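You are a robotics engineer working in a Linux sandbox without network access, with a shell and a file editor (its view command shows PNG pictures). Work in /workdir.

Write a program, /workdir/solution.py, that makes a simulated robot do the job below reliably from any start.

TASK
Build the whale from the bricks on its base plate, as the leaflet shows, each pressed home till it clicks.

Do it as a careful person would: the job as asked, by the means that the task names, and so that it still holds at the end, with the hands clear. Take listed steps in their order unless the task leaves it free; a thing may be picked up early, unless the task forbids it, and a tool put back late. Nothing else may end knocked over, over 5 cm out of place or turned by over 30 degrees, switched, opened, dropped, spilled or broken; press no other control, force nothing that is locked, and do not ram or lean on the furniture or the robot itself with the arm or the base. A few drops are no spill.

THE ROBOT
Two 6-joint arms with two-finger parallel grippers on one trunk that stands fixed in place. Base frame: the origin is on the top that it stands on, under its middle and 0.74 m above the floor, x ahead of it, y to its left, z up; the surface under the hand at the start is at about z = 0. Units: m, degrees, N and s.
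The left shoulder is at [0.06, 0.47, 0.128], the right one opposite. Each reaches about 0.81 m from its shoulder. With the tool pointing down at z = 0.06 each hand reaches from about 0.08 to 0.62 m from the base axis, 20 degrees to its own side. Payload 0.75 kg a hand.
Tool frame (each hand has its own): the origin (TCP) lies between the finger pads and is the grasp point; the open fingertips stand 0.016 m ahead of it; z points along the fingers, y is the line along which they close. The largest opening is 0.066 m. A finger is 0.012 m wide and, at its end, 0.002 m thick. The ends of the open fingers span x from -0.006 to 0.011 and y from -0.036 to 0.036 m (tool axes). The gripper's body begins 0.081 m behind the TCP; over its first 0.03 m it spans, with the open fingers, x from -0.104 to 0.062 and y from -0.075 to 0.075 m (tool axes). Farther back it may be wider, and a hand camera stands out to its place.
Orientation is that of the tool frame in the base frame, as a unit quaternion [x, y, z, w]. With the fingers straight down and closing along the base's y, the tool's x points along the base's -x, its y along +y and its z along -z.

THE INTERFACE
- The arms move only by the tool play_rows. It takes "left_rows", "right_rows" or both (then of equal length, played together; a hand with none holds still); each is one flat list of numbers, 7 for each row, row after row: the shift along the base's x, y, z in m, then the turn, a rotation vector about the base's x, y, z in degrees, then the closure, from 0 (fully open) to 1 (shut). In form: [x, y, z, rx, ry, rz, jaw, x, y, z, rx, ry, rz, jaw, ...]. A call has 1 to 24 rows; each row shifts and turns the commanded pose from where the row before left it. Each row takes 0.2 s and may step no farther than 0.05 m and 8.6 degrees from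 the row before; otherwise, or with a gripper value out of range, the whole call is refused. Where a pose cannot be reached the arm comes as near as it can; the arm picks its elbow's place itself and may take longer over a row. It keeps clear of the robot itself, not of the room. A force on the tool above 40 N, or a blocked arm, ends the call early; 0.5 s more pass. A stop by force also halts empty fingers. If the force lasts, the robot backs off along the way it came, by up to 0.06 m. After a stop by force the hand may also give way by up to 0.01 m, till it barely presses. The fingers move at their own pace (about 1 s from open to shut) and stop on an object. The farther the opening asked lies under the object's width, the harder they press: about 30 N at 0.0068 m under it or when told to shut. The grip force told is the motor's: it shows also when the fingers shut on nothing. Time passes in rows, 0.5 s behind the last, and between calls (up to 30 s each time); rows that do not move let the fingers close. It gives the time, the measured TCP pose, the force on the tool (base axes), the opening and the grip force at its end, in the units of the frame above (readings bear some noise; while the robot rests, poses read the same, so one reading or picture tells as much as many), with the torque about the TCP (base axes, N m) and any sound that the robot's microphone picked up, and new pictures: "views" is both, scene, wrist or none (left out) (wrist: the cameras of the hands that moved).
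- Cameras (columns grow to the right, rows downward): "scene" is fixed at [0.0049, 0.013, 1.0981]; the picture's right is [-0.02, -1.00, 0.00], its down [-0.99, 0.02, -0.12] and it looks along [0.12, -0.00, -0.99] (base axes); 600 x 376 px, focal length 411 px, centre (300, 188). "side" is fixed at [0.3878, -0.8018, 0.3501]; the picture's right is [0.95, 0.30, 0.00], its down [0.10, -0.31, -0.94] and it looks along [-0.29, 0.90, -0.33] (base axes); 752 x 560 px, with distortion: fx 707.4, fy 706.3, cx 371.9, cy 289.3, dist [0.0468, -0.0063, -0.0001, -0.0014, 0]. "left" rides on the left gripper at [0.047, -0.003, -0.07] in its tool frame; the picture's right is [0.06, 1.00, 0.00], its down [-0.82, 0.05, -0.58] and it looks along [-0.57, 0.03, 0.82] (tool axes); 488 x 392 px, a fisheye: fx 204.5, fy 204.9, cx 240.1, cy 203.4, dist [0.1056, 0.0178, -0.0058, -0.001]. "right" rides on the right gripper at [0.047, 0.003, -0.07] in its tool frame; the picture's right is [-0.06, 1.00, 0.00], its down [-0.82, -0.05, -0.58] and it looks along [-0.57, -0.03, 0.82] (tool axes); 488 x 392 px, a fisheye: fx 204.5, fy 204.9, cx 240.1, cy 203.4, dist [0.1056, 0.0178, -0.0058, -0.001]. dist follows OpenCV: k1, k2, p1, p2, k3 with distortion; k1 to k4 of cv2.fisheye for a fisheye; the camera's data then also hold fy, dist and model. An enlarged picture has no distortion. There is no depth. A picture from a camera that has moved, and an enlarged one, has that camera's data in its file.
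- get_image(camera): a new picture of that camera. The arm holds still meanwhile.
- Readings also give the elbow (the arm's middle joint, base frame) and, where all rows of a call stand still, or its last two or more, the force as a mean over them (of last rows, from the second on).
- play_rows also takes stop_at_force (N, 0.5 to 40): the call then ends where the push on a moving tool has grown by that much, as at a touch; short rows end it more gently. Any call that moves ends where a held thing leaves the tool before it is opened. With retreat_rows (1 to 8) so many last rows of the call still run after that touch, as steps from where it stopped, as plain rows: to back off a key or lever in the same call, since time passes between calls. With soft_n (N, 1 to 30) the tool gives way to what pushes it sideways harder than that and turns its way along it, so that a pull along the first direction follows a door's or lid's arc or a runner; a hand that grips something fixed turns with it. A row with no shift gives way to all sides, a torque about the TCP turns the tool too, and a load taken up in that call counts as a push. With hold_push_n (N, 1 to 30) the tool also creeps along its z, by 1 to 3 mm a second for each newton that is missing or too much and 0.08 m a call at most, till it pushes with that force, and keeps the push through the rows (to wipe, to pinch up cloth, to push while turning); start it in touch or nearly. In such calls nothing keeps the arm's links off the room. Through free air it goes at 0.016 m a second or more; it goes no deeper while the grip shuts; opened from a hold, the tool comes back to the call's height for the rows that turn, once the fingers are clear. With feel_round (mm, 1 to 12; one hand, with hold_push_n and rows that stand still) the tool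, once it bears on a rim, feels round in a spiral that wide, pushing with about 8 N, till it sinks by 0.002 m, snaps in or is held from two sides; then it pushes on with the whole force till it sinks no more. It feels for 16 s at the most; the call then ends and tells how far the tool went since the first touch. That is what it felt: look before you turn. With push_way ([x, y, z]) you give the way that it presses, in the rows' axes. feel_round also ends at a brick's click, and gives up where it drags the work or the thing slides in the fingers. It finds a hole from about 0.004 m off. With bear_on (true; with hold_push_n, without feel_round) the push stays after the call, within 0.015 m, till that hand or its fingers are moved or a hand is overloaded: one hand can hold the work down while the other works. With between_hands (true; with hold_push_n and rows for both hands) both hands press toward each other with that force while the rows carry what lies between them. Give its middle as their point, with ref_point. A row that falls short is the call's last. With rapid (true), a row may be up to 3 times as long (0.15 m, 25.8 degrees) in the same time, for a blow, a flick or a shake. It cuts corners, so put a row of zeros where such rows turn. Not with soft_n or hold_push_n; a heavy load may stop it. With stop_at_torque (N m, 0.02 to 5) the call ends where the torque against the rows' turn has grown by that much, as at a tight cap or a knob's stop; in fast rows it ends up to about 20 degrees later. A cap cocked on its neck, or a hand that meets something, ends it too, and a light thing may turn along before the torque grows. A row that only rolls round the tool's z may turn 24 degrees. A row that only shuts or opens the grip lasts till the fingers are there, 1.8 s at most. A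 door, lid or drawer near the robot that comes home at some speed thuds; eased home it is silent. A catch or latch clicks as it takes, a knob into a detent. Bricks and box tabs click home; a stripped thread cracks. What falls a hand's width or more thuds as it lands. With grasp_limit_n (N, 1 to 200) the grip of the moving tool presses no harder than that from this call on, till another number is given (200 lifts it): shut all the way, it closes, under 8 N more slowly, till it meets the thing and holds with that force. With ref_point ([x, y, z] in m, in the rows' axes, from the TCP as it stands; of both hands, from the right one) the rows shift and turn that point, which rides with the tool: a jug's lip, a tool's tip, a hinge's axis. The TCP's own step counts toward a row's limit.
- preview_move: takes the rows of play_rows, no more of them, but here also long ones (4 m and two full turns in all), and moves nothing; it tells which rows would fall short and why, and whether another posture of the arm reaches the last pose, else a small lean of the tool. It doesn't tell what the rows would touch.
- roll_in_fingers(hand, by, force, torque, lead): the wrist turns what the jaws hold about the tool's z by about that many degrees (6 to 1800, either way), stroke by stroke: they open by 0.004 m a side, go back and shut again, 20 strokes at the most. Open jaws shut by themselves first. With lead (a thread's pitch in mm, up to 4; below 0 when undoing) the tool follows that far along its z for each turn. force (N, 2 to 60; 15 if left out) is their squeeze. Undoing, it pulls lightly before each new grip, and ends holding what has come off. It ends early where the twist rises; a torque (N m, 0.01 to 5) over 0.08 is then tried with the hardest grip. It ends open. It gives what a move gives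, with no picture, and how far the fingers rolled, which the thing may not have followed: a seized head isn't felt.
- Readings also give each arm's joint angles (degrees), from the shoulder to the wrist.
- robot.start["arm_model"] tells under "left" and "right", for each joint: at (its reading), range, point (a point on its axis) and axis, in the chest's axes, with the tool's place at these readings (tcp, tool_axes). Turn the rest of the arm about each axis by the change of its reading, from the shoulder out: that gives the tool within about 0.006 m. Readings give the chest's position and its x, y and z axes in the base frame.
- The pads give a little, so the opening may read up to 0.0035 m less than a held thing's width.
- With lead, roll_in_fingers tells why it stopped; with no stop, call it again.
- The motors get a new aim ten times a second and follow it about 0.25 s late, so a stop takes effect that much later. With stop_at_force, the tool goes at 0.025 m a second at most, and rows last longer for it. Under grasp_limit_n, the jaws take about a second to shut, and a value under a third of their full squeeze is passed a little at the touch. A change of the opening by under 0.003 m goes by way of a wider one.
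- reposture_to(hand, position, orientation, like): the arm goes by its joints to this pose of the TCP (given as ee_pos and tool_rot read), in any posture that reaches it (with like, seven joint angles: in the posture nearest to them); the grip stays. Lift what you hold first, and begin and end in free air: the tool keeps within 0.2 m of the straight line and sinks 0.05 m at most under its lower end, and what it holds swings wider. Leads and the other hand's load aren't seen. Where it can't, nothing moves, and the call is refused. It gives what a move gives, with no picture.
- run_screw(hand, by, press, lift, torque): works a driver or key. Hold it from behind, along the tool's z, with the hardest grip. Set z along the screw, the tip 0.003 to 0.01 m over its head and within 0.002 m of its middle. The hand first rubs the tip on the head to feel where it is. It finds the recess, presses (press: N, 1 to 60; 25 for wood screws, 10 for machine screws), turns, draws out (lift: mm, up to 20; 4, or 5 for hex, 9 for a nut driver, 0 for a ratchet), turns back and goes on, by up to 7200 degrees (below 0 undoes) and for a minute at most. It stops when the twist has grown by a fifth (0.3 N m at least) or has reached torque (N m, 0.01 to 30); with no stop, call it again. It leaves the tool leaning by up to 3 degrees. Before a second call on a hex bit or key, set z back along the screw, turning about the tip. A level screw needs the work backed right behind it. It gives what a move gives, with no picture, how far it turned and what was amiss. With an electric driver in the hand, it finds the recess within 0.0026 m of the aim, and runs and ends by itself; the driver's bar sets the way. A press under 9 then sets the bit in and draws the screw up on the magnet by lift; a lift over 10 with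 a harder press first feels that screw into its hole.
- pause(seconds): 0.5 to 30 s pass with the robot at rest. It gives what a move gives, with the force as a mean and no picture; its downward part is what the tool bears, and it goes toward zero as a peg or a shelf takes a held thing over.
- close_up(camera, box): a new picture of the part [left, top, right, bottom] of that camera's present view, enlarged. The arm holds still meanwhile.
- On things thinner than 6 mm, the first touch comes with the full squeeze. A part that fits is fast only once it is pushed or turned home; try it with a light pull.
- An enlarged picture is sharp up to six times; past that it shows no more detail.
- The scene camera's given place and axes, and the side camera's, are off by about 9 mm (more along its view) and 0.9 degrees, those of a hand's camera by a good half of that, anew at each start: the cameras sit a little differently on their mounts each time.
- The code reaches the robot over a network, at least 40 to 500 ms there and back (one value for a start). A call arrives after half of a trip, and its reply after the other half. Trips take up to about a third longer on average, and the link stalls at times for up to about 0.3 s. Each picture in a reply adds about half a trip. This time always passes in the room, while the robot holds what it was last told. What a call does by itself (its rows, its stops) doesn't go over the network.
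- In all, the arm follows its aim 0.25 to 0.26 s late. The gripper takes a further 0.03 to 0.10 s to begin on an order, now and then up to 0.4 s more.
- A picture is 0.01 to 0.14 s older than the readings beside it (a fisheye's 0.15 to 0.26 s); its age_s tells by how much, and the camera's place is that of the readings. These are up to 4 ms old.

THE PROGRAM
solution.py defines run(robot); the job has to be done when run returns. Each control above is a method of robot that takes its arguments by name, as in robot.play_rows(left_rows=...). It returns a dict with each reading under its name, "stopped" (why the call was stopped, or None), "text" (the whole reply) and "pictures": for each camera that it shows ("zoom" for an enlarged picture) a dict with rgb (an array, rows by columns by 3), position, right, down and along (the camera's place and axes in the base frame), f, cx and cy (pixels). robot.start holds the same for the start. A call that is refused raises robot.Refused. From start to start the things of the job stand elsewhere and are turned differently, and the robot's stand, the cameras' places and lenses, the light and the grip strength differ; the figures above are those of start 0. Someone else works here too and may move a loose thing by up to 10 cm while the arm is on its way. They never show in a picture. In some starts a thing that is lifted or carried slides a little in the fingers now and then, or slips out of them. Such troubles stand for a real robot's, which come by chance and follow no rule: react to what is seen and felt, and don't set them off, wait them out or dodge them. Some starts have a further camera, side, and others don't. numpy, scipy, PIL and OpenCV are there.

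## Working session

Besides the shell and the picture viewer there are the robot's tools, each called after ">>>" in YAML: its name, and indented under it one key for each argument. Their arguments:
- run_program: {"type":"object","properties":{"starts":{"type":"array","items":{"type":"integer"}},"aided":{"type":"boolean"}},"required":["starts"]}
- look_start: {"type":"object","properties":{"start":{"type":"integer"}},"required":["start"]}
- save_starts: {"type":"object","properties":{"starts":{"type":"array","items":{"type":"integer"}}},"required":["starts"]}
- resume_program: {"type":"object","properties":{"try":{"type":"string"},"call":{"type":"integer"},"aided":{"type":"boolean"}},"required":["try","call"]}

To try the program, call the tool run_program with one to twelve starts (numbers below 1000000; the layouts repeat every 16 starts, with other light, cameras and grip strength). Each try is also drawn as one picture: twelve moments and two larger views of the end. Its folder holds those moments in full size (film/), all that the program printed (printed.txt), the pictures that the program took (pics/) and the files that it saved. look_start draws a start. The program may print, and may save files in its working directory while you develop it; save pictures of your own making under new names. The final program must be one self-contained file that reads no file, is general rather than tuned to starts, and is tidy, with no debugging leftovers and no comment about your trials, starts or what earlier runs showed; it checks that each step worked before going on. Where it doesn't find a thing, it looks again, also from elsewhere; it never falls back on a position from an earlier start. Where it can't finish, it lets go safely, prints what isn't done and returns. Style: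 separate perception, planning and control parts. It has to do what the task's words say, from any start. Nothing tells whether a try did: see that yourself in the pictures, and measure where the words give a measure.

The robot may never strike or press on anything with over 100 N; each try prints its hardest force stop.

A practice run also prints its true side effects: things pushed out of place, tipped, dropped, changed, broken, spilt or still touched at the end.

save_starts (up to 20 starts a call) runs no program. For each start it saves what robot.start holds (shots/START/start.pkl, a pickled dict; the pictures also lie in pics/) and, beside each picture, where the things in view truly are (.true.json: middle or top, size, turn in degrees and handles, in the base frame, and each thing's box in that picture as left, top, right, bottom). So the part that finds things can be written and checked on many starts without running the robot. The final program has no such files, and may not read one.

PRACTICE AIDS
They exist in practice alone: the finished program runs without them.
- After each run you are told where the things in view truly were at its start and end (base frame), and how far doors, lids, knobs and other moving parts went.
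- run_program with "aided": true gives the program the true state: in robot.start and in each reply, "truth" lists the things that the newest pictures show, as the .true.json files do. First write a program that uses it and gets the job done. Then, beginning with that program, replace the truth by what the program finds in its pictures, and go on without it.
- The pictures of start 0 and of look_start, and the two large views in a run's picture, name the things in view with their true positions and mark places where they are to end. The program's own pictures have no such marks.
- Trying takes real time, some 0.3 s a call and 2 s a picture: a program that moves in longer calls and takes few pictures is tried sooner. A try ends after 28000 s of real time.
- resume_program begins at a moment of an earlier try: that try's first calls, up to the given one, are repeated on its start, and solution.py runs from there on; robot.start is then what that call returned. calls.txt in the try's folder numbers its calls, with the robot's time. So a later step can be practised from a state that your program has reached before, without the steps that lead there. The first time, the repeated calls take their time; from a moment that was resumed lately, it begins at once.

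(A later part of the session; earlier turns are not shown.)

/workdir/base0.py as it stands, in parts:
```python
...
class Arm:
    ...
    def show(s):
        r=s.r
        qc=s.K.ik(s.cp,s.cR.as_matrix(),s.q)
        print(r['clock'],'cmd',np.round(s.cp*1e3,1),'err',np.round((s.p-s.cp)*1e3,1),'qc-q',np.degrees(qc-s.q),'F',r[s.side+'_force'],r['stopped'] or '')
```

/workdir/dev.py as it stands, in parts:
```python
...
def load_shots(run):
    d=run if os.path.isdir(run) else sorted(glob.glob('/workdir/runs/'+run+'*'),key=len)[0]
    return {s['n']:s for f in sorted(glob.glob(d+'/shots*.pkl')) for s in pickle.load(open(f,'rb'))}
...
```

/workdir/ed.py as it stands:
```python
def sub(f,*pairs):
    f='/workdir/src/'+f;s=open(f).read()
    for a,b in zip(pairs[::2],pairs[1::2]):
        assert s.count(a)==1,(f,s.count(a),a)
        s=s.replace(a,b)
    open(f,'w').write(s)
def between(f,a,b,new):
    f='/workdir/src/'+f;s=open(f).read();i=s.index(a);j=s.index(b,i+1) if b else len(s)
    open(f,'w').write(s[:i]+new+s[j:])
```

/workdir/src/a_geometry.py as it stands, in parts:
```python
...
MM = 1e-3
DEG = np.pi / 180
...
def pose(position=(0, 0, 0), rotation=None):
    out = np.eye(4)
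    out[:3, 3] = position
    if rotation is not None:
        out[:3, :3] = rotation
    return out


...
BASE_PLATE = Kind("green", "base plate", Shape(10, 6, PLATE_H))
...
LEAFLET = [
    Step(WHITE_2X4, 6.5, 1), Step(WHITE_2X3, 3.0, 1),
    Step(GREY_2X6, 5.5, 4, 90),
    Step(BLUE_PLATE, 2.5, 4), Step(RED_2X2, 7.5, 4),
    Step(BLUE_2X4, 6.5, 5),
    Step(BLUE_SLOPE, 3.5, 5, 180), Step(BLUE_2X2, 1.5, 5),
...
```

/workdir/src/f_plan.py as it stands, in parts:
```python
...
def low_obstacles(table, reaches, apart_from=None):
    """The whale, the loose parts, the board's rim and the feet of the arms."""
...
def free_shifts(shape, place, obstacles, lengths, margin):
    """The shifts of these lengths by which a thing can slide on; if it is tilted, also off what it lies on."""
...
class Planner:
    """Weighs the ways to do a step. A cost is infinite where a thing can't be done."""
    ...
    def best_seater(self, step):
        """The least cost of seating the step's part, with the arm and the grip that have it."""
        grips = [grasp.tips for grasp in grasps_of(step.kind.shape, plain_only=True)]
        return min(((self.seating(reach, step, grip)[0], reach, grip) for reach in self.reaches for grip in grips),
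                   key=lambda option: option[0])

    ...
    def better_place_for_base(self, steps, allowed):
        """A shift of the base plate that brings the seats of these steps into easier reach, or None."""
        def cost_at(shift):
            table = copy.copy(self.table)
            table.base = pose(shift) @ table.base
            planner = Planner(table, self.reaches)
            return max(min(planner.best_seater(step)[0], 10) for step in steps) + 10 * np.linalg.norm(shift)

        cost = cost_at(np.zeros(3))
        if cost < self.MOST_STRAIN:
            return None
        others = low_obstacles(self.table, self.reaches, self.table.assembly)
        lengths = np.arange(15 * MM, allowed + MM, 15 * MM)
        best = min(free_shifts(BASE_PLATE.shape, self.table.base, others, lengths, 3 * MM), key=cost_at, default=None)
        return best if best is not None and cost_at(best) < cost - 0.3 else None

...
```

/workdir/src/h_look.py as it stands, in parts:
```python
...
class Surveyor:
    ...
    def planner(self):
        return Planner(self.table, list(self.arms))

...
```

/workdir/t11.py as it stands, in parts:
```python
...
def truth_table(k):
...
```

```bash
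cd /workdir; grep -H "drag base" runs/*/log.txt | cut -c1-100; sed -n 1,366p src/f_plan.py
```

```text
runs/021_start46/log.txt:   84 drag base [-11.65 -43.47   0.  ]
runs/025_start62/log.txt:   94 drag base [-11.65 -43.47   0.  ]
runs/028_start78/log.txt:   81 drag base [-11.65 -43.47   0.  ]
runs/031_start14/log.txt:   82 drag base [-11.65 -43.47   0.  ]
runs/033_start110/log.txt:   59 drag base [-11.65 -43.47   0.  ]


# =============================================================================
# Planning: what is in the way
# =============================================================================

LOOSE_TOP = Board.FLOOR + BRICK_H + STUD_H
HEADROOM = 14 * MM
MOST_LEAN = 27 * DEG
CAMERA_FROM_TIPS = np.array([47, 0, -86]) * MM


def hand_down(x, y, z, yaw):
    """Fingertip pose with the fingers straight down; at yaw 0 they close along y, the camera on the -x side."""
    return flat_pose(x, y, z, yaw) @ pose(rotation=np.diag([-1.0, 1.0, -1.0]))


def hand_yaw(tips):
    return np.arctan2(-tips[0, 1], tips[1, 1])


def lean_of(tips):
    """How the hand is turned from upright, as a rotation vector in its own axes."""
    return rotvec(hand_down(0, 0, 0, hand_yaw(tips))[:3, :3].T @ tips[:3, :3])


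def hand_points(opening):
    """Points on the outside of the hand, in the fingertips' frame."""
    half = [(x, opening / 2 + TIP_THICK + TAPER_OUT * h, -h)
            for h in np.array([0, 3, 6, 10, 15, 22, 32, 45, 60]) * MM
            for x in (-TIP_HALF - TAPER_FAR * h, 0, TIP_HALF + TAPER_NEAR * h)]
    half += [(x, min(opening / 2, PITCH + 3 * MM), 0) for x in (-TIP_HALF, TIP_HALF)]
    half += [(0.062, 0.02, -0.074), (0.035, 0.02, -0.074), (0.062, 0.03, -0.097), (0.025, 0.075, -0.097),
             (-0.025, 0.075, -0.097), (0.0, 0.075, -0.097), (-0.04, 0.045, -0.097), (-0.07, 0.027, -0.097),
             (-0.104, 0.025, -0.097), (-0.104, 0.0, -0.097)]
    return np.r_[half, np.multiply(half, (1, -1, 1))]


class Obstacles:
    """Upright boxes with rounded corners that stand on the table: (pose, half sizes, corner radius, top)."""

    def __init__(self, boxes):
        places, halves, radii, tops = zip(*boxes)
        self.back = np.array([inverse(upright(place))[:2] for place in places])
        self.half, self.radius, self.top = np.array(halves), np.array(radii), np.array(tops)

    def gaps(self, points):
        """Sideways distance of each point from each box."""
        beyond = np.abs(np.einsum("nij,...j->...ni", self.back[..., :2], points[..., :2]) + self.back[..., 3])
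        beyond -= self.half
        return np.linalg.norm(np.maximum(beyond, 0), axis=-1) + np.minimum(beyond.max(-1), 0) - self.radius

    def rooms(self, points):
        """The clearance of a set of points from each box; height above a box counts for more than distance from it."""
        return np.maximum(self.gaps(points), 3 * (points[..., 2:] - self.top)).min(-2)

    def room(self, points):
        return self.rooms(points).min(-1)

    def lift_over(self, points, margin):
        """How far a set of points has to rise to pass over all boxes that are nearer than the margin."""
        return np.where(self.gaps(points) < margin, self.top - points[..., 2:], -1.0).max((-1, -2))


def part_box(shape, place):
    radius = shape.half[0] if shape.form == "round" else 0.0
    return place, shape.half - radius, radius, place[2, 3] + shape.height + STUD_H


def assembly_boxes(table):
    return [part_box(shape, table.base @ seat) for shape, seat in table.assembly.members]


def low_obstacles(table, reaches, apart_from=None):
    """The whale, the loose parts, the board's rim and the feet of the arms."""
    boxes = [] if isinstance(apart_from, Body) else assembly_boxes(table)
    for part in table.loose:
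        if part is not apart_from:
            shape = part.kind.shape if part.known else BLUE_2X2.shape
            boxes.append(part_box(shape, table.standing(part.pose)))
    for axis, sign in itertools.product((0, 1), (-1, 1)):
        middle, half = np.zeros(3), Board.HALF.copy()
        middle[axis], half[axis] = sign * (half[axis] - Board.RIM_WIDTH / 2), Board.RIM_WIDTH / 2
        boxes.append((table.board @ pose(middle), half, 0.0, Board.RIM_TOP))
    return Obstacles(boxes + [(pose(reach.shoulder), (0, 0), 0.1, 0.015) for reach in reaches])


def tall_obstacles(table, reaches):
    """The leaflet, which leans back behind the board, the robot's mast and the columns of its arms."""
    boxes = [(pose((x, 0, 0)), (0, 0), radius, top) for x, radius, top in (
        (0, 0.048, 0.065), (0, 0.032, 0.11), (-0.008, 0.023, 0.135), (-0.02, 0.023, 0.17), (-0.06, 0.045, 1.0))]
    boxes += [(pose(reach.shoulder), (0, 0), radius, top) for reach in reaches
              for radius, top in ((0.062, 0.075), (0.048, 0.18))]
    for top in np.arange(0.02, 0.29, 0.02):
        front = Board.HALF[1] + 14 * MM + 0.5 * (top - 0.01)
        boxes.append((table.board @ pose((0, front + 0.1, 0)), (0.26, 0.1), 0.0, top))
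    return Obstacles(boxes)


class Reach:
    """Where an arm can hold its hand upright. `caution` is a further distance to keep from the robot itself."""

    MOST_TWIST = 163 * DEG
    NEAREST = 0.125
    TWISTS, NEAREST_LOW = np.array([0, 45, 130, 180]) * DEG, np.array([138, 177, 177, 158]) * MM

    def __init__(self, chain):
        self.shoulder = chain.shoulder
        wrist = chain.points[4]
        self.length = np.linalg.norm(chain.points[2] - self.shoulder) + np.linalg.norm(wrist - chain.points[2])
        self.hand = np.linalg.norm(chain.tool[:3, 3] - wrist) + TIP_AHEAD
        self.caution = 0.0

    def bearing(self, point):
        return np.arctan2(point[..., 1] - self.shoulder[1], point[..., 0] - self.shoulder[0])

    def spare(self, point):
        """How much farther the arm could stretch with the fingertips at that point; below 0 where it can't."""
        radius = np.linalg.norm((point - self.shoulder)[..., :2], axis=-1)
        farthest = np.sqrt(np.maximum(self.length ** 2 - (point[..., 2] + self.hand - self.shoulder[2]) ** 2, 0))
        outwards = self.bearing(point) * np.sign(self.shoulder[1])
        barred = (radius < self.NEAREST) | (outwards < -135 * DEG) | (outwards > 50 * DEG)
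        return np.where(barred, -1.0, farthest - radius)

    def under_wrist(self, tips):
        """Where the fingertips would be if the hand were set upright about its wrist."""
        return tips[..., :3, 3] - self.hand * (tips[..., :3, 2] + (0, 0, 1))

    def twist(self, tips):
        return wrap(hand_yaw(tips) - self.bearing(tips[:3, 3]))

    def leeway(self, tips):
        """How much nearer to the arm's own column a low hand could come; how near depends on the wrist's twist."""
        body, wrist = np.linalg.norm((apply(tips, [(0, 0, -0.09), (0, 0, -self.hand)]) - self.shoulder)[:, :2], axis=1)
        nearest = np.interp(abs(self.twist(tips)), self.TWISTS, self.NEAREST_LOW)
        return min(body - nearest, wrist - self.NEAREST_LOW[0]) - self.caution

    def towards(self, point, spare):
        """The point, or the nearest one to it that the arm reaches with so much to spare."""
        short = spare - self.spare(point)
        return point - unit((point - self.shoulder) * (1, 1, 0)) * short if 0 < short < 1 else point


# =============================================================================
# Planning: grasps, places to put a part down, and routes
# =============================================================================

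class Grasp:
    """A way to take a part: the fingertips' pose in its frame. Only a plain grasp serves to seat the part."""

    OPENINGS = np.array([46, 42, 38]) * MM

    def __init__(self, tips, oddities):
        self.tips, self.oddities, self.plain = tips, oddities, oddities == 0
        self.opening = self.OPENINGS[0]

    def fit_in(self, place, obstacles):
        """Choose the opening that leaves most room on both sides of the fingers, and return that room."""
        rooms = [min(obstacles.room(apply(place @ self.tips, hand_points(opening))), opening / 2 - PITCH)
                 for opening in self.OPENINGS]
        self.opening = self.OPENINGS[np.argmax(rooms)]
        return max(rooms)


def grasps_of(shape, plain_only=False):
    """Plain grasps go across the middle. The odd ones lean, or sit off the middle, high up, askew or lengthwise."""
    low = 2.8 * MM
    level = shape.height - 11 * MM if shape.height > PLATE_H else low
    ways = [(0, level, 0, 0)]
    if shape.height > PLATE_H:
        ways.append((-7 * MM * (shape.form == "slope"), shape.height - 4 * MM, 0, 1))
    if shape.columns > 2:
        ways += [(sign * (shape.half[0] - 12 * MM), level, 0, 1) for sign in (-1, 1)]
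    elif shape.form == "slope":
        ways.append((0, low, 90, 2))
    else:
        ways += [(x, z, 90, odd) for x, z, _, odd in ways]
    if shape.form == "round":
        ways += [(x, z, turn + skew, odd + 1) for x, z, turn, odd in ways for skew in (22.5, 45, 67.5)]
    grasps = []
    for (x, z, turn, odd), back, lean in itertools.product(ways, (0, 180), (0, -20, 20)):
        if not (plain_only and (odd or lean)):
            tips = hand_down(x, 0, z + 0.7 * MM * (lean != 0), (turn + back) * DEG)
            grasps.append(Grasp(tips @ pose(rotation=rot((0, lean * DEG, 0))), odd + 2 * (lean != 0)))
    return grasps


def touches_of(shape, place):
    """Where shut fingertips can drag the part at `place`: amid its studs or, oddly, on a corner stud or leaning."""
    spots = [((shape.studs[:, 0].mean() + PITCH / 2 * (shape.columns % 2), 0, shape.height), 0)]
    ends = np.abs(shape.studs[:, 0])
    spots += [((*stud, shape.height + STUD_H), 3) for stud in shape.studs[ends > ends.max() - MM]]
    touches = []
    for (spot, odd), turn, lean in itertools.product(spots, range(0, 360, 30), (0, -MOST_LEAN, MOST_LEAN)):
        tips = hand_down(*apply(place, spot), yaw_of(place) + turn * DEG) @ pose(rotation=rot((0, lean, 0)))
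        touches.append(Grasp(inverse(place) @ tips, odd + (lean != 0)))
    return touches


def rescue_grasps(shape, place):
    """Grasps for a part that lies awry at `place`: across its width, with the hand no more than a little tilted."""
    grasps = []
    for axis in (0, 1) if shape.columns == 2 else (1,):
        middle = apply(place, (0, 0, SLOPE_LIP / 2 if shape.form == "slope" and axis == 0 else shape.height / 2))
        for sign, lean, depth in itertools.product((1, -1), (0, -12, 12, -25, 25), (-4, 0, 4)):
            across = sign * place[:3, axis]
            roll = np.arcsin(across[2])
            if abs(roll) < 50 * DEG:
                turn = rot((-np.clip(roll, -MOST_LEAN, MOST_LEAN), 0, 0)) @ rot((0, lean * DEG, 0))
                tips = hand_down(*middle, np.arctan2(-across[0], across[1])) @ pose(turn[:, 2] * depth * MM, turn)
                grip = inverse(place) @ tips
                grasps.append(Grasp(grip, 1 + 6 * np.arccos(np.clip(-grip[2, 2], -1, 1)) + (depth < 0) + 6 * abs(roll)))
    return grasps


def laying(shape, held):
    """The fingertips' pose over a spot on the floor that lays a held part there, as upright as the hand may lean."""
    grip = inverse(held)
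    excess = max(np.arccos(np.clip(-grip[2, 2], -1, 1)) - MOST_LEAN, 0)
    rest = pose(rotation=rot(excess * unit(np.cross(grip[:3, 2], (0, 0, -1)))))
    lowest = np.r_[apply(rest, shape.corners), apply(rest @ grip, hand_points(2 * PITCH))][:, 2].min()
    return raised(rest @ grip, -lowest)


def free_shifts(shape, place, obstacles, lengths, margin):
    """The shifts of these lengths by which a thing can slide on; if it is tilted, also off what it lies on."""
    feet, shares = apply(place, ring_round(shape)), np.linspace(0.2, 1, 5)[:, None, None]
    if tilt_of(place) > 1 * DEG:
        margin = np.minimum(obstacles.rooms(feet) - 3 * MM, margin)
    return [length * way for length in lengths for way in circle(12)[0]
            if (obstacles.rooms(feet + shares * length * way) > margin).all()]


def want_of(amount, enough):
    """A cost that rises from 0 to 1 as an amount falls from enough to nothing."""
    return np.maximum(1 - amount / enough, 0) ** 2


def shortfall(clearances, enough, way):
    """How much clearance is missing at the worst spot of a route; near its ends no more is asked than they allow."""
    wanted = np.minimum(clearances[0] + way / 2, clearances[-1] + way[::-1] / 2)
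    return np.maximum(np.minimum(wanted, enough) - clearances, 0).max()


class Planner:
    """Weighs the ways to do a step. A cost is infinite where a thing can't be done."""

    LEAST_ROOM = 2.0 * MM
    MOST_STRAIN = 1.6
    HOVER = 35 * MM

    def __init__(self, table, reaches):
        self.table, self.reaches = table, reaches
        self.low, self.tall = low_obstacles(table, reaches), tall_obstacles(table, reaches)

    def elbow_room(self, tips):
        """How far the hand stays from the tall things."""
        return self.tall.room(apply(tips, hand_points(Grasp.OPENINGS[0])))

    def strain(self, reach, tips):
        """The cost of working with the hand there: for a stretched, folded or twisted arm and tall things close by."""
        spare, leeway = reach.spare(reach.under_wrist(raised(tips, 25 * MM))), reach.leeway(tips)
        twist = abs(reach.twist(tips))
        if spare < 3 * MM or leeway < 0 or twist > reach.MOST_TWIST:
            return np.inf
        room = self.elbow_room(tips)
        if room < 2 * MM:
            return np.inf
        return (3 * want_of(spare, 55 * MM) + 3 * want_of(leeway, 20 * MM) + 2.5 * want_of(room, 30 * MM)
                + 0.1 * twist + want_of(reach.MOST_TWIST - twist, 13 * DEG))

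    def attainable(self, reach, tips):
        """Whether the hand can get there at all, without the margins that a plan keeps."""
        return (reach.spare(reach.under_wrist(raised(tips, 10 * MM))) > 0
                and abs(reach.twist(tips)) < reach.MOST_TWIST + 6 * DEG
                and self.tall.room(apply(tips, hand_points(2 * PITCH))) > 0)

    def seating(self, reach, step, grip):
        """The cost of seating a part that is held at `grip` (fingertips in its frame), and the seat's best turn."""
        options = []
        for turn in np.arange(0, 2 * np.pi - 1e-3, step.kind.shape.symmetry):
            seat = step.seat @ flat_pose(0, 0, 0, turn)
            if abs((inverse(step.seat) @ seat @ grip)[1, 1]) > 0.9:
                options.append((self.strain(reach, self.table.base @ seat @ grip), seat))
        return min(options, key=lambda option: option[0], default=(np.inf, step.seat))

    def best_seater(self, step):
        """The least cost of seating the step's part, with the arm and the grip that have it."""
        grips = [grasp.tips for grasp in grasps_of(step.kind.shape, plain_only=True)]
        return min(((self.seating(reach, step, grip)[0], reach, grip) for reach in self.reaches for grip in grips),
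                   key=lambda option: option[0])

    def taking(self, reach, grasp, place, obstacles, wanted_room=LEAST_ROOM):
        """The cost of taking the part at `place` with that grasp; sets the grasp's opening."""
        cost = self.strain(reach, place @ grasp.tips)
        if cost == np.inf or (reach.caution and self.elbow_room(place @ grasp.tips) < reach.caution):
            return np.inf
        room = grasp.fit_in(place, obstacles)
        return cost + 2 * want_of(room, 6 * MM) if room >= wanted_room else np.inf

    def fetching(self, step, part, reaches, relay_cost, wanted_room):
        """The best way to take the part: (arm's reach, grasp, whether it goes straight to its seat), or None."""
        obstacles = low_obstacles(self.table, self.reaches, part)
        place = self.table.standing(part.pose)
        by_relay = relay_cost + self.best_seater(step)[0]
        best, best_cost = None, np.inf
        for reach in reaches:
            for grasp in grasps_of(step.kind.shape):
                direct = self.seating(reach, step, grasp.tips)[0] if grasp.plain else np.inf
                cost = min(direct, by_relay + 0.3 * grasp.oddities)
                cost += self.taking(reach, grasp, place, obstacles, wanted_room)
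                if cost < best_cost:
                    best, best_cost = (reach, grasp, direct <= by_relay), cost
        return best

    def rescuing(self, shape, place):
        """The best way to take a part that lies awry: (arm's reach, grasp), or None."""
        floor = floor_at(self.table.board, place[:3, 3])
        options = [(self.taking(reach, grasp, place, self.low, 0.5 * MM) + 0.5 * grasp.oddities, reach, grasp)
                   for grasp in rescue_grasps(shape, place) for reach in self.reaches
                   if apply(place @ grasp.tips, hand_points(grasp.opening))[:, 2].min() > floor + MM]
        cost, *way = min(options, key=lambda option: option[0], default=(np.inf,))
        return way if cost < np.inf else None

    def viewpoint(self, point, vantages):
        """The arm's reach and hand pose for a look at that point, if possible not from one of the earlier vantages."""
        options = []
        for reach, yaw in itertools.product(self.reaches, np.arange(-180, 180, 45) * DEG):
            for back in (0.0, 0.04, 0.08):
                at = np.r_[point[:2] - back * np.array([np.cos(yaw), np.sin(yaw)]), LOOSE_TOP + self.HOVER]
                tips = hand_down(*reach.towards(at, 15 * MM), yaw)
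                eye = apply(tips, CAMERA_FROM_TIPS)
                screened = MAST.hides(eye, point + circle(8)[0] * PITCH + (0, 0, PLATE_H)).mean()
                cost = self.strain(reach, tips) + 30 * np.linalg.norm((tips[:3, 3] - point)[:2]) + 10 * screened
                stale = sum(want_of(np.linalg.norm(eye - vantage), 0.1) for vantage in vantages)
                options.append((cost + 3 * stale, reach, tips))
        cost, reach, tips = min(options, key=lambda option: option[0])
        return (reach, tips) if cost < np.inf else (None, None)

    def room_for(self, shape, place, grip):
        """The clearance round a part that is put down there, and round the fingers that let go of it."""
        return self.low.room(np.r_[apply(place, ring_round(shape)), apply(place @ grip, hand_points(44 * MM))])

    def free_spot(self, step, grip, giver, taker, origin):
        """Where the giver can put down a part that it holds at `grip` so that the taker can take it to its seat."""
        shape = step.kind.shape
        spots = np.array([(x, y, 0.0) for x in np.arange(0.04, 0.5, 0.012) for y in np.arange(-0.4, 0.41, 0.012)])
        spare = np.minimum(*(reach.spare(spots + (0, 0, 0.04)) for reach in (giver, taker)))
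        room = np.minimum(self.low.room(spots[:, None]), self.tall.room(spots[:, None] + (0, 0, 0.1)) - 0.05)
        folded = np.linalg.norm((spots - taker.shoulder)[:, :2], axis=1) - taker.NEAREST_LOW.max()
        rough = (3 * want_of(spare, 55 * MM) + 3 * want_of(folded, 30 * MM) + 6 * want_of(room, shape.half[0] + 22 * MM)
                 + np.linalg.norm((spots - origin)[:, :2], axis=1))
        rough[(spare < 3 * MM) | (room < PITCH + 4 * MM)] = np.inf
        grasps = [grasp for grasp in grasps_of(shape, True) if self.seating(taker, step, grasp.tips)[0] < np.inf]
        best, best_cost = None, np.inf
        for index in np.argsort(rough)[:60:2]:
            for yaw in np.arange(0, 360, 30) * DEG:
                place = self.table.standing(flat_pose(*spots[index], yaw))
                room = self.room_for(shape, place, grip)
                cost = 0.3 * rough[index] + self.strain(giver, place @ grip) + 6 * want_of(room, 18 * MM)
                if room > 4 * MM and cost < best_cost:
                    cost += min((self.taking(taker, grasp, place, self.low) for grasp in grasps), default=0.0)
                    if cost < best_cost:
                        best, best_cost = place, cost
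        return best
```

```bash
cd /workdir && sed -n 395,490p src/f_plan.py; cat t11.py
```

```text
    def dragging_base(self, shift):
        """The arm's reach and the grip among the base plate's studs to drag it by the shift."""
        touches = [Grasp(hand_down(column * PITCH, row * PITCH, PLATE_H, turn * np.pi / 2), 0)
                   for column, row, turn in itertools.product(range(-4, 5), range(-2, 3), range(4))]
        return self.dragging(self.table.base, touches, shift)[1:]

    def freeing(self, shape, place):
        """How to drag a part to where the fingers get round it: (arm's reach, grip, shift), or None."""
        grasps = grasps_of(shape, plain_only=True)
        touches = [touch for touch in touches_of(shape, place) if tilt_of(place) < 40 * DEG
                   and min(self.strain(reach, place @ touch.tips) for reach in self.reaches) < np.inf]
        best, best_cost = None, np.inf
        for shift in free_shifts(shape, place, self.low, np.array([25, 50, 80]) * MM, 0.0):
            there = self.table.standing(pose(shift) @ place)
            cost = 10 * np.linalg.norm(shift) + min(self.taking(reach, grasp, there, self.low, 4 * MM)
                                                    for reach in self.reaches for grasp in grasps)
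            if cost < best_cost:
                strain, reach, grip = self.dragging(place, touches, shift)
                if cost + strain < best_cost:
                    best, best_cost = (reach, grip, shift), cost + strain
        return best

    def route(self, reach, start, goal, points):
        """Fingertip poses from start to goal, above all that is low, clear of all that is tall and of the arm's foot.

        `points` outline the hand and its load in the fingertips' frame.
        """
        ends = start[:3, 3], goal[:3, 3]
        twists = reach.twist(start), reach.twist(goal)
        whale = Obstacles(assembly_boxes(self.table))
        vias = [np.mean(ends, 0)] + [np.array([x, y, 0]) for x in np.arange(0.12, 0.4, 0.06)
                                     for y in reach.shoulder[1] * np.arange(0, 0.9, 0.125)]
        best, best_cost = None, np.inf
        for via in vias:
            marks = np.r_[0, np.cumsum([np.linalg.norm((via - end)[:2]) for end in ends])] + (0, 1e-6, 2e-6)
            if marks[-1] > best_cost:
                continue
            count = int(max(marks[-1] / 0.025, abs(twists[1] - twists[0]) / (6 * DEG))) + 2
            way = np.linspace(0, marks[-1], count)
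            path = np.array([np.interp(way, marks, values) for values in zip(ends[0], via, ends[1])]).T
            yaws = reach.bearing(path) + np.linspace(*twists, count)
            leans = np.linspace(lean_of(start), lean_of(goal), count)
            places = np.array([hand_down(x, y, 0, yaw) @ pose(rotation=rot(lean))
                               for (x, y, _), yaw, lean in zip(path, yaws, leans)])
            swept = np.array([apply(place, points) for place in places])
            needed = np.maximum(whale.lift_over(swept, 12 * MM), LOOSE_TOP - swept[..., 2].min(1)) + HEADROOM
            needed = (needed - np.maximum(np.abs(way[:, None] - way) - 0.02, 0)).max(1)
            places[:, 2, 3] = heights = np.maximum(needed, np.linspace(ends[0][2], ends[1][2], count))
            room = self.tall.room(swept + heights[:, None, None] * (0, 0, 1))
            radius = np.linalg.norm((path - reach.shoulder)[:, :2], axis=1)
            cost = (marks[-1] + np.abs(np.diff(heights)).sum() + 20 * shortfall(room, 30 * MM, way)
                    + 4 * shortfall(radius, 0.22, way)
                    + 30 * np.maximum(2 * MM - reach.spare(reach.under_wrist(places)), 0).max())
            if cost < best_cost:
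                best, best_cost = list(places), cost
        return best + [goal]


# =============================================================================
# Planning: a part over its seat
# =============================================================================

def studs_under(table, step):
    """The studs that the step's part is to grip, in its seat's frame."""
    studs = apply(inverse(step.seat), table.assembly.studs())
    return studs[(np.abs(studs) < np.r_[step.kind.shape.half, MM]).all(1)]


def finger_room(table, tips):
    """How far the fingertips, at that pose in the base plate's frame, stay above the studs next to them."""
    ends = apply(tips, [(x, y, 0) for x in (-TIP_HALF, TIP_HALF) for y in (-20 * MM, 20 * MM)])
    offsets = ends[:, None] - (table.assembly.studs() + (0, 0, STUD_H))
    return offsets[np.linalg.norm(offsets[..., :2], axis=2) < 10 * MM, 2].min(initial=np.inf)


def lie_of(shape, place):
    """How a part lies at `place` in its seat's frame: how far it is aside, and how high."""
    lies = place @ flat_pose(0, 0, 0, wrap(yaw_of(place), shape.symmetry) - yaw_of(place))
    feet = np.c_[shape.outline, np.zeros(len(shape.outline))] * 0.75
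    log("lies", show(difference(lies, np.eye(4))), "aside %.2f" % (np.linalg.norm((apply(lies, feet) - feet)[:, :2], axis=1).max() / MM))  #DBG
    return np.linalg.norm((apply(lies, feet) - feet)[:, :2], axis=1).max(), lies[2, 3]


def side_step(table, step):
    """A shift in the base plate's frame that keeps the step's part off its neighbour while it comes down."""
    for other in table.built:
        way = step.seat[0, 3] - other.seat[0, 3]
        beside = other.seat[2, 3] + other.kind.shape.height > step.seat[2, 3] + MM
        lengths = [np.abs(apply(s.seat, s.kind.shape.corners)[:, 0] - s.seat[0, 3]).max() for s in (step, other)]
        if beside and abs(way) < sum(lengths) + 3 * MM:
            return pose((np.sign(way) * 3 * MM, 0, 0))
    return np.eye(4)
from dev import *
import json
def truth_table(k):
    T=[]
    files=[pickle.load(open(f,'rb')) for f in glob.glob(f'runs/017_start{k+16}/log.pkl')]
    things=[t for L in files for t in L['truth']+L['start']['truth']]
    for f in glob.glob(f'shots/{k}/pics/*.true.json'): things+=json.load(open(f))['things']
    for t in things:
        if all(np.hypot(*(np.array(t['centre'][:2])-u['centre'][:2]))>.01 or t['name']!=u['name'] for u in T): T.append(t)
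    S=pickle.load(open(f'shots/{k}/start.pkl','rb'))
    tb=Table()
    b=[t for t in T if 'board' in t['name']]
    tb.board=flat_pose(*b[0]['centre'][:2],0,b[0]['yaw']*DEG) if b else upright(find_board(Picture(S['pictures']['scene']))[0],0)
    for t in T:
        if 'base' in t['name']: tb.base=flat_pose(*t['centre'][:2],.008,t['yaw']*DEG)
        elif any(w in t['name'] for w in ('brick','plate')): tb.note(kind_of(t['name']),flat_pose(*t['centre'][:2],t['foot_top_z'][0],t['yaw']*DEG))
    return tb,[Reach(Chain(S,s)) for s in ('left','right')]
if __name__=='__main__':
  for k in range(16):
    tb,R=truth_table(k);t0=time.time();opts=[]
    for _ in range(2):
        tb.base=tb.base@flat_pose(0,0,0,np.pi);P=Planner(tb,R);opts.append((sum(min(P.best_seater(s)[0],20) for s in LEAFLET),tb.base))
    tb.base=min(opts,key=lambda o:o[0])[1];o='%2d n%d %.1f:'%(k,len(tb.loose),min(o[0] for o in opts))
    sh=Planner(tb,R).better_place_for_base(LEAFLET,.03)
    if sh is not None: o+=str(sh*1e3);tb.base=pose(sh)@tb.base
    o+='%.1f'%max(Planner(tb,R).best_seater(s)[0] for s in LEAFLET)
    for s in LEAFLET:
        P=Planner(tb,R);c=[p for p in tb.loose if p.kind is s.kind]
        if not c: o+=' none';tb.built.append(s);continue
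        p=c[0];pl=P.fetching(s,p,R,1.3,.002)
        if pl is None: o+=' [BLOCKED %s]'%s.kind.name
        else:
            room=pl[1].fit_in(tb.standing(p.pose),low_obstacles(tb,R,p))
            o+=' %s%s%s'%('LR'[R.index(pl[0])],'' if pl[2] else '>' if pl[1].plain else '>!','' if room>.005 else '(%.1f)'%(room*1e3))
            tb.forget(p)
            if not pl[2]:
                P=Planner(tb,R);f=P.free_spot(s,pl[1].tips,pl[0],P.best_seater(s)[1],p.pose[:3,3])
                if f is None: o+='NOSPOT'
        tb.forget(p);tb.built.append(s)
    print(o,'t%.0f'%(time.time()-t0))
```

```bash
cd /workdir && cat > t52.py <<'E'
from t11 import *
for run in ('033_start110','028_start78','031_start14'):
    S=load_shots(run)
    s=[s for s in S.values() if s['tag']=='base'][4]
    tb,R=truth_table(14);off=s['extra']['base'][:3,3]-tb.base[:3,3];print(run,show(tb.base),show(s['extra']['base']))
    tb.base=s['extra']['base'];tb.board=s['extra']['board']
    for p in tb.loose: p.pose=pose(off)@p.pose
    def c(shift):
        t=copy.copy(tb);t.base=pose(shift)@t.base;P=Planner(t,R);return max(min(P.best_seater(st)[0],10) for st in LEAFLET)
    print(' none %.2f'%c(np.zeros(3)),np.array([min(Planner(tb,R).best_seater(st)[0],10) for st in LEAFLET]))
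    oth=low_obstacles(tb,R,tb.assembly)
    for L in (15,24,30,36,45):
        print(' ',L,' '.join('%d:%.2f'%(round(np.arctan2(f[1],f[0])/DEG),c(f)) for f in free_shifts(BASE_PLATE.shape,tb.base,oth,[L*MM],3*MM)))
E
OMP_NUM_THREADS=1 python3 t52.py
```

```text
033_start110 (400 -47 8.0 y94 t0.0) (401 -43 8.0 y-86 t0.0)
 none 2.59 [0.08 0.88 0.09 1.5  0.08 0.08 0.9  2.17 2.59 0.08 0.19 0.31]
  15 105:1.85 135:1.69 165:1.58 -165:2.11 -135:1.89 -105:1.96
  24 135:1.13 165:1.10 -165:1.61 -135:1.22 -105:1.30
  30 135:1.19 165:0.83 -165:1.28 -135:0.86 -105:0.94
  36 135:1.26 165:0.72 -165:0.99 -135:0.57 -105:0.65
  45 135:0.90 165:0.57 -105:0.32
028_start78 (400 -47 8.0 y94 t0.0) (400 -45 8.0 y-86 t0.0)
 none 2.67 [0.08 0.74 0.08 1.31 0.08 0.08 0.77 2.23 2.67 0.08 0.15 0.25]
  15 105:1.92 135:1.48 165:1.64 -165:1.94 -135:1.66 -105:1.72
  24 135:1.19 165:1.15 -165:1.40 -135:1.04 -105:1.12
  30 135:1.03 165:0.88 -165:1.10 -135:0.71 -105:0.79
  36 135:1.10 165:0.65 -165:0.83 -135:0.45 -105:0.53
  45 135:0.96 165:0.48 -105:0.24
031_start14 (400 -47 8.0 y94 t0.0) (402 -45 8.0 y-86 t0.0)
 none 10.00 [ 0.08  0.83  0.08  1.43  0.08  0.08  0.85  2.37 10.    0.08  0.18  0.29]
  15 75:2.46 105:2.04 135:1.61 165:1.74 -165:2.08 -135:1.80 -105:1.86 -75:2.27
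  24 135:1.28 165:1.24 -165:1.52 -135:1.15 -105:1.23 -75:1.79
  30 135:1.12 165:0.95 -165:1.20 -135:0.80 -105:0.88
  36 135:1.20 165:0.71 -165:0.93 -135:0.52 -105:0.60
  45 135:1.03 165:0.54 -105:0.29
```

```bash
cd /workdir && python3 - <<'E'
from ed import *
sub('f_plan.py','''"""A shift of the base plate that brings the seats of these steps into easier reach, or None."""''','''"""A shift of the base plate, as short as will do, that brings these steps' seats into reach; or None."""''',
'''            return max(min(planner.best_seater(step)[0], 10) for step in steps) + 10 * np.linalg.norm(shift)''',
'''            strain = max(min(planner.best_seater(step)[0], 10) for step in steps)
            return strain + 1.5 * (np.linalg.norm(shift) / allowed) ** 3''')
E
awk '/==== STEP 4/,/==== STEP 5/' runs/033_start104/log.txt | grep -v "travel\|  #" | cut -c1-150 | head -90; grep -A14 SETBACK runs/033_start111/log.txt | cut -c1-170
```

```text
  252 ==== STEP 4 red 2x2 plate
  259   follow left n23 miss (0.4 0.2 0.2 | -0.1 -0.3 -0.1) F [ 0.1  0.9 -3.5]
  264   follow right n21 miss (0.8 0.0 -1.0 | -0.2 -0.3 0.0) F [-6.4 -6.5 -1.5]
  264 rim (4.0 0.0 0.0 | 0.0 0.0 0.0)
  264 scan [red 2x2 plate 1.66 (414 -92 8.3 y-1 t0.4), white round plate 1.46 (408 -42 10.4 y75 t0.5)]
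  264 plan right open 0.046 centred True direct True
  267   follow right n5 miss (-0.4 -0.6 -1.0 | 0.0 -0.1 0.1) F [-2.4 -2.8 -0.9]
  267 take 0.72 (0.3 -0.3 0.1 | -0.1 0.2 0.3) [-0.64 -0.3   0.14 -0.34  0.74 -1.81] leeway 343
  270   follow right n5 miss (0.6 0.5 -0.1 | -0.0 0.1 -0.2) F [-3.  -2.6  0. ]
  271 grip 30.8 (0.3 0.5 -0.2 | 0.1 -0.0 -0.2)
  273   follow right n3 miss (-0.6 -0.7 3.7 | 0.1 -0.1 -0.1) F [ 3.5  2.4 -1.3]
  273   held 0.66 slid (-0.8 -0.0 -0.3 | -0.5 -0.8 -0.1) at [-1.33 -0.04  2.7 ]
  276   follow right n10 miss (0.7 -2.1 -2.2 | -0.4 0.2 -0.1) F [ 2.3  5.4 -0.4]
  276   held 0.55 slid (-0.2 -0.2 0.6 | 0.7 0.5 0.3) at [-1.58 -0.21  3.27]
  276 hover 0.51 False (2.8 0.7 -0.3 | 0.1 -0.1 -3.0) [-0.63 -0.27  0.09 -0.34  0.72 -1.83]
  276 lies (-0.9 0.2 26.4 | -0.2 -0.7 2.9) aside 1.69
  280   follow right n6 miss (-1.7 0.0 -0.7 | 0.0 0.2 0.3) F [ 2.9  4.8 -0.6]
  280   held 0.52 slid (-0.1 -0.0 0.1 | 0.0 -0.3 0.1) at [-1.66 -0.22  3.35]
  280   base 0.51 moved (0.4 -0.1 0.2 | 0.2 -0.0 -0.0)
  280 lies (1.8 -2.7 8.1 | -0.3 -0.3 -0.3) aside 3.30
  283   hop way [ 0.    0.48  0.    0.68 -0.77 -0.59] left [-0.06 -0.01 -0.18  0.07  0.12  0.01] F [-0.6  1.6  3.7]
  283   held 0.53 slid (-0.1 0.0 0.2 | -0.1 0.0 -0.1) at [-1.77 -0.18  3.51]
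  283   base 0.52 moved (-0.1 0.2 0.3 | 0.1 -0.0 -0.0)
  283 lies (0.0 -1.1 2.9 | -0.1 0.3 0.2) aside 1.15
  286   hop way [ 0.    0.39  0.    0.11 -0.27  0.19] left [-0.04 -0.14 -0.05 -0.07 -0.11  0.14] F [-0.2 -1.3  6.5]
  286   held 0.55 slid (0.0 0.0 -0.0 | -0.1 0.1 0.0) at [-1.76 -0.17  3.5 ]
  286   base 0.52 moved (0.0 -0.1 -0.1 | -0.0 -0.0 0.0)
  286 lies (-0.7 -1.0 2.9 | -0.0 0.6 0.1) aside 1.28
  289   hop way [ 0.    0.39  0.   -0.19 -0.52  0.2 ] left [-0.02 -0.1  -0.04 -0.01 -0.25 -0.04] F [-0.9 -0.2  2.3]
  289   held 0.52 slid (0.0 0.1 -0.0 | -0.0 -0.1 -0.1) at [-1.74 -0.12  3.47]
  289   base 0.52 moved (-0.1 -0.2 -0.2 | -0.0 -0.0 -0.0)
  289 lies (0.3 -1.0 2.9 | 0.2 0.4 0.1) aside 1.05
  292   hop way [ 0.    0.39  0.    0.22 -0.6   0.01] left [-0.04  0.06 -0.4  -0.12  0.37 -0.01] F [-1.2  1.7  2.8]
  292   held 0.56 slid (0.1 0.0 -0.1 | -0.1 -0.0 0.0) at [-1.67 -0.12  3.34]
  292   base 0.51 moved (-0.3 -0.2 -0.0 | 0.0 0.0 -0.2)
  292 lies (-0.0 0.7 2.5 | 1.1 0.6 0.1) aside 0.75
  295   hop way [ 0.    0.39  0.   -0.04 -0.05  0.14] left [-0.03  0.08 -0.33  0.1   0.06 -0.02] F [0.6 2.2 3.4]
  295   held 0.54 slid (-0.1 -0.1 0.1 | 0.2 -0.0 0.1) at [-1.73 -0.18  3.42]
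  295   base 0.53 moved (-0.1 -0.3 0.2 | 0.1 0.0 0.1)
  295 lies (-0.2 -0.7 2.9 | 1.0 0.4 -0.1) aside 0.77
  298   press 18 F [-0.2 -0.3 21.9] click False
  300   press 33 F [ 1.2  2.  28.9] click False
  305   follow right n4 miss (0.8 1.6 1.7 | 0.3 -0.0 0.0) F [-2.2 -2.5 -2. ]
  305   base 0.54 moved (-0.2 0.0 -0.3 | -0.1 0.1 0.1)
  305 lies (2.2 -0.7 3.0 | -0.7 1.2 0.5) aside 2.44
  305 SURE 0.58 gap 3.3 click False
  309   follow right n4 miss (-1.7 1.5 -1.1 | 0.1 0.1 -0.0) F [ 1.7  2.9 -0.1]
  311   hop way [ 0.    0.66  0.    0.64 -0.37 -0.25] left [ 0.09  0.23 -0.05 -0.26  0.24 -0.11] F [0.5 0.8 6.9]
  314   press 22 F [ 0.7  1.2 28.2] click False
  317   follow right n3 miss (0.6 0.7 2.0 | 0.1 -0.2 0.1) F [ 1.3  2.6 -0.2]
  318   base 0.55 moved (0.1 0.2 -0.1 | -0.0 -0.1 -0.1)
  318 lies (3.0 -0.7 3.5 | -0.9 1.4 0.6) aside 3.29
  318 SURE 0.62 gap 3.8 click False
  318 SETBACK the red 2x2 plate is not seated
  322   follow right n3 miss (1.6 2.1 0.2 | 0.3 -0.2 0.0) F [-1.3 -1.  -1.7]
  323 rim (2.0 0.0 0.0 | 0.0 0.0 0.0)
  323 scan []
  325   follow right n4 miss (-1.0 0.8 -1.7 | 0.1 -0.1 0.2) F [-1.1 -3.1 -1.5]
  325 stray 0.55 (264 -77 37.3 y77 t10.7) 14 [((0,), 0.55, 256)]
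  325 lies (1.7 -0.9 3.7 | -0.8 10.7 0.6) aside 2.30
  329   follow right n5 miss (-1.0 -1.8 -1.4 | -0.2 0.4 0.2) F [2.  3.3 0.3]
  331   follow right n3 miss (0.6 -0.7 -1.9 | -0.2 -0.2 0.1) F [-1.  -0.5  1.3]
  331 take 0.65 (-0.0 -1.4 0.4 | -8.4 1.7 -0.1) [-0.63 -0.27  0.09 -0.34  0.72 -1.83] leeway 262
  334   follow right n6 miss (0.6 1.1 0.3 | 0.2 0.0 0.1) F [-2.5 -1.7 -0.2]
  335 grip 30.7 (0.4 0.9 0.3 | 0.1 -0.0 0.1)
  335   base 0.47 moved (0.0 -0.3 0.3 | 0.4 -0.2 0.1)
  337   follow right n2 miss (1.4 1.6 1.6 | 0.3 -0.1 -0.0) F [-1.5 -2.3 -0.5]
  337 base down 0.47 (-0.1 0.2 -0.1 | 0.0 0.0 -0.1)
  339   follow right n3 miss (0.3 -0.7 1.6 | 0.0 -0.1 -0.1) F [-0.4 -0.7 -1.7]
  339   held 0.72 slid (0.4 -0.2 0.2 | 1.1 1.0 0.5) at [-0.48 -0.21  3.14]
  342   follow right n4 miss (-0.0 -0.5 -0.2 | -0.3 0.1 -0.0) F [-0.2  0.3 -1.1]
  342   held 0.56 slid (-0.5 -0.1 0.8 | 0.2 -0.4 0.0) at [-0.97 -0.29  3.91]
  342 hover 0.48 False (-0.0 0.2 -0.1 | 0.2 -0.1 -0.2) [-0.63 -0.26  0.09 -0.32  0.76 -1.77]
  342 lies (0.5 -0.6 23.9 | -0.0 -0.4 0.1) aside 0.87
  345   follow right n6 miss (-1.0 -1.4 -1.2 | -0.1 -0.0 -0.2) F [-1.1 -0.5 -1.1]
  345   held 0.54 slid (0.5 -0.2 -0.9 | 0.7 0.6 0.2) at [-0.47 -0.46  2.99]
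  345   base 0.51 moved (0.4 -0.3 0.2 | 0.1 -0.2 -0.0)
  345 lies (-2.2 -1.1 9.6 | -0.6 1.2 0.0) aside 2.49
  348   hop way [ 0.    0.7   0.    0.47 -0.77 -0.18] left [ 0.01 -0.13  0.09 -0.1  -0.08  0.04] F [-1.3 -1.2  2.6]
  348   held 0.56 slid (-0.4 0.2 0.9 | -1.0 0.3 -0.2) at [-0.88 -0.22  3.94]
  348   base 0.51 moved (-0.6 -0.9 0.1 | 0.1 0.1 -0.2)
  348 lies (0.8 -0.1 2.4 | 0.7 1.6 0.5) aside 0.93
  351   follow right n5 miss (-0.3 1.2 2.3 | 0.3 -0.0 0.0) F [ 1.4  0.6 -1.1]
  351   held 0.57 slid (-0.1 0.0 0.1 | -0.2 -0.3 0.0) at [-0.95 -0.2   4.06]
  351   base 0.50 moved (-1.2 -1.2 0.1 | 0.1 0.1 0.4)
  351 lies (-2.9 -1.4 5.1 | -0.1 0.4 -0.5) aside 3.31
  354   hop way [ 0.    0.39  0.    0.62 -0.63 -0.74] left [-0.06 -0.18  0.11 -0.03  0.11  0.13] F [-0.7  0.3  3.2]
  354   held 0.51 slid (0.1 0.0 -0.2 | -0.1 0.1 -0.1) at [-0.83 -0.18  3.86]
  354   base 0.50 moved (-0.1 -0.3 -0.1 | -0.1 -0.1 -0.0)
  354 lies (0.0 0.1 3.4 | 0.6 -0.2 0.3) aside 0.21
  299 SETBACK the right arm was stopped: stopped in row 15 (right hand): the held thing left the tool; the commanded pose is now the measured one
  301   follow right n3 miss (0.1 3.7 0.8 | 0.6 -0.1 -0.2) F [-1.  -3.4 -0.8]
  303 rim (-1.0 0.0 0.0 | 0.0 0.0 0.0)
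  303   #48 scan
  303 scan [red 2x2 plate 1.67 (126 -71 -0.1 y70 t0.6)]
  303 travel right (300 -480 200.0 y-0 t0.0)
  309   follow right n21 miss (0.3 -0.4 0.6 | -0.3 -0.7 0.3) F [-0.7 -0.6 -3.4]
  309 travel left (126 -71 66.4 y-20 t0.0)
  316   follow left n27 miss (0.3 1.6 -0.5 | 0.2 -0.1 0.1) F [ 0.9 -7.7  2.3]
  316 rim (2.0 -0.0 0.0 | 0.0 0.0 0.0)
  316   #49 scan
  316 scan [red 2x2 plate 1.72 (127 -71 0.5 y71 t0.7)]
  316 plan left open 0.046 centred True direct True
  319   follow left n6 miss (-0.8 -1.6 2.2 | -0.5 0.2 -0.1) F [-0.8  3.6 -0.5]
  319   #50 take
```

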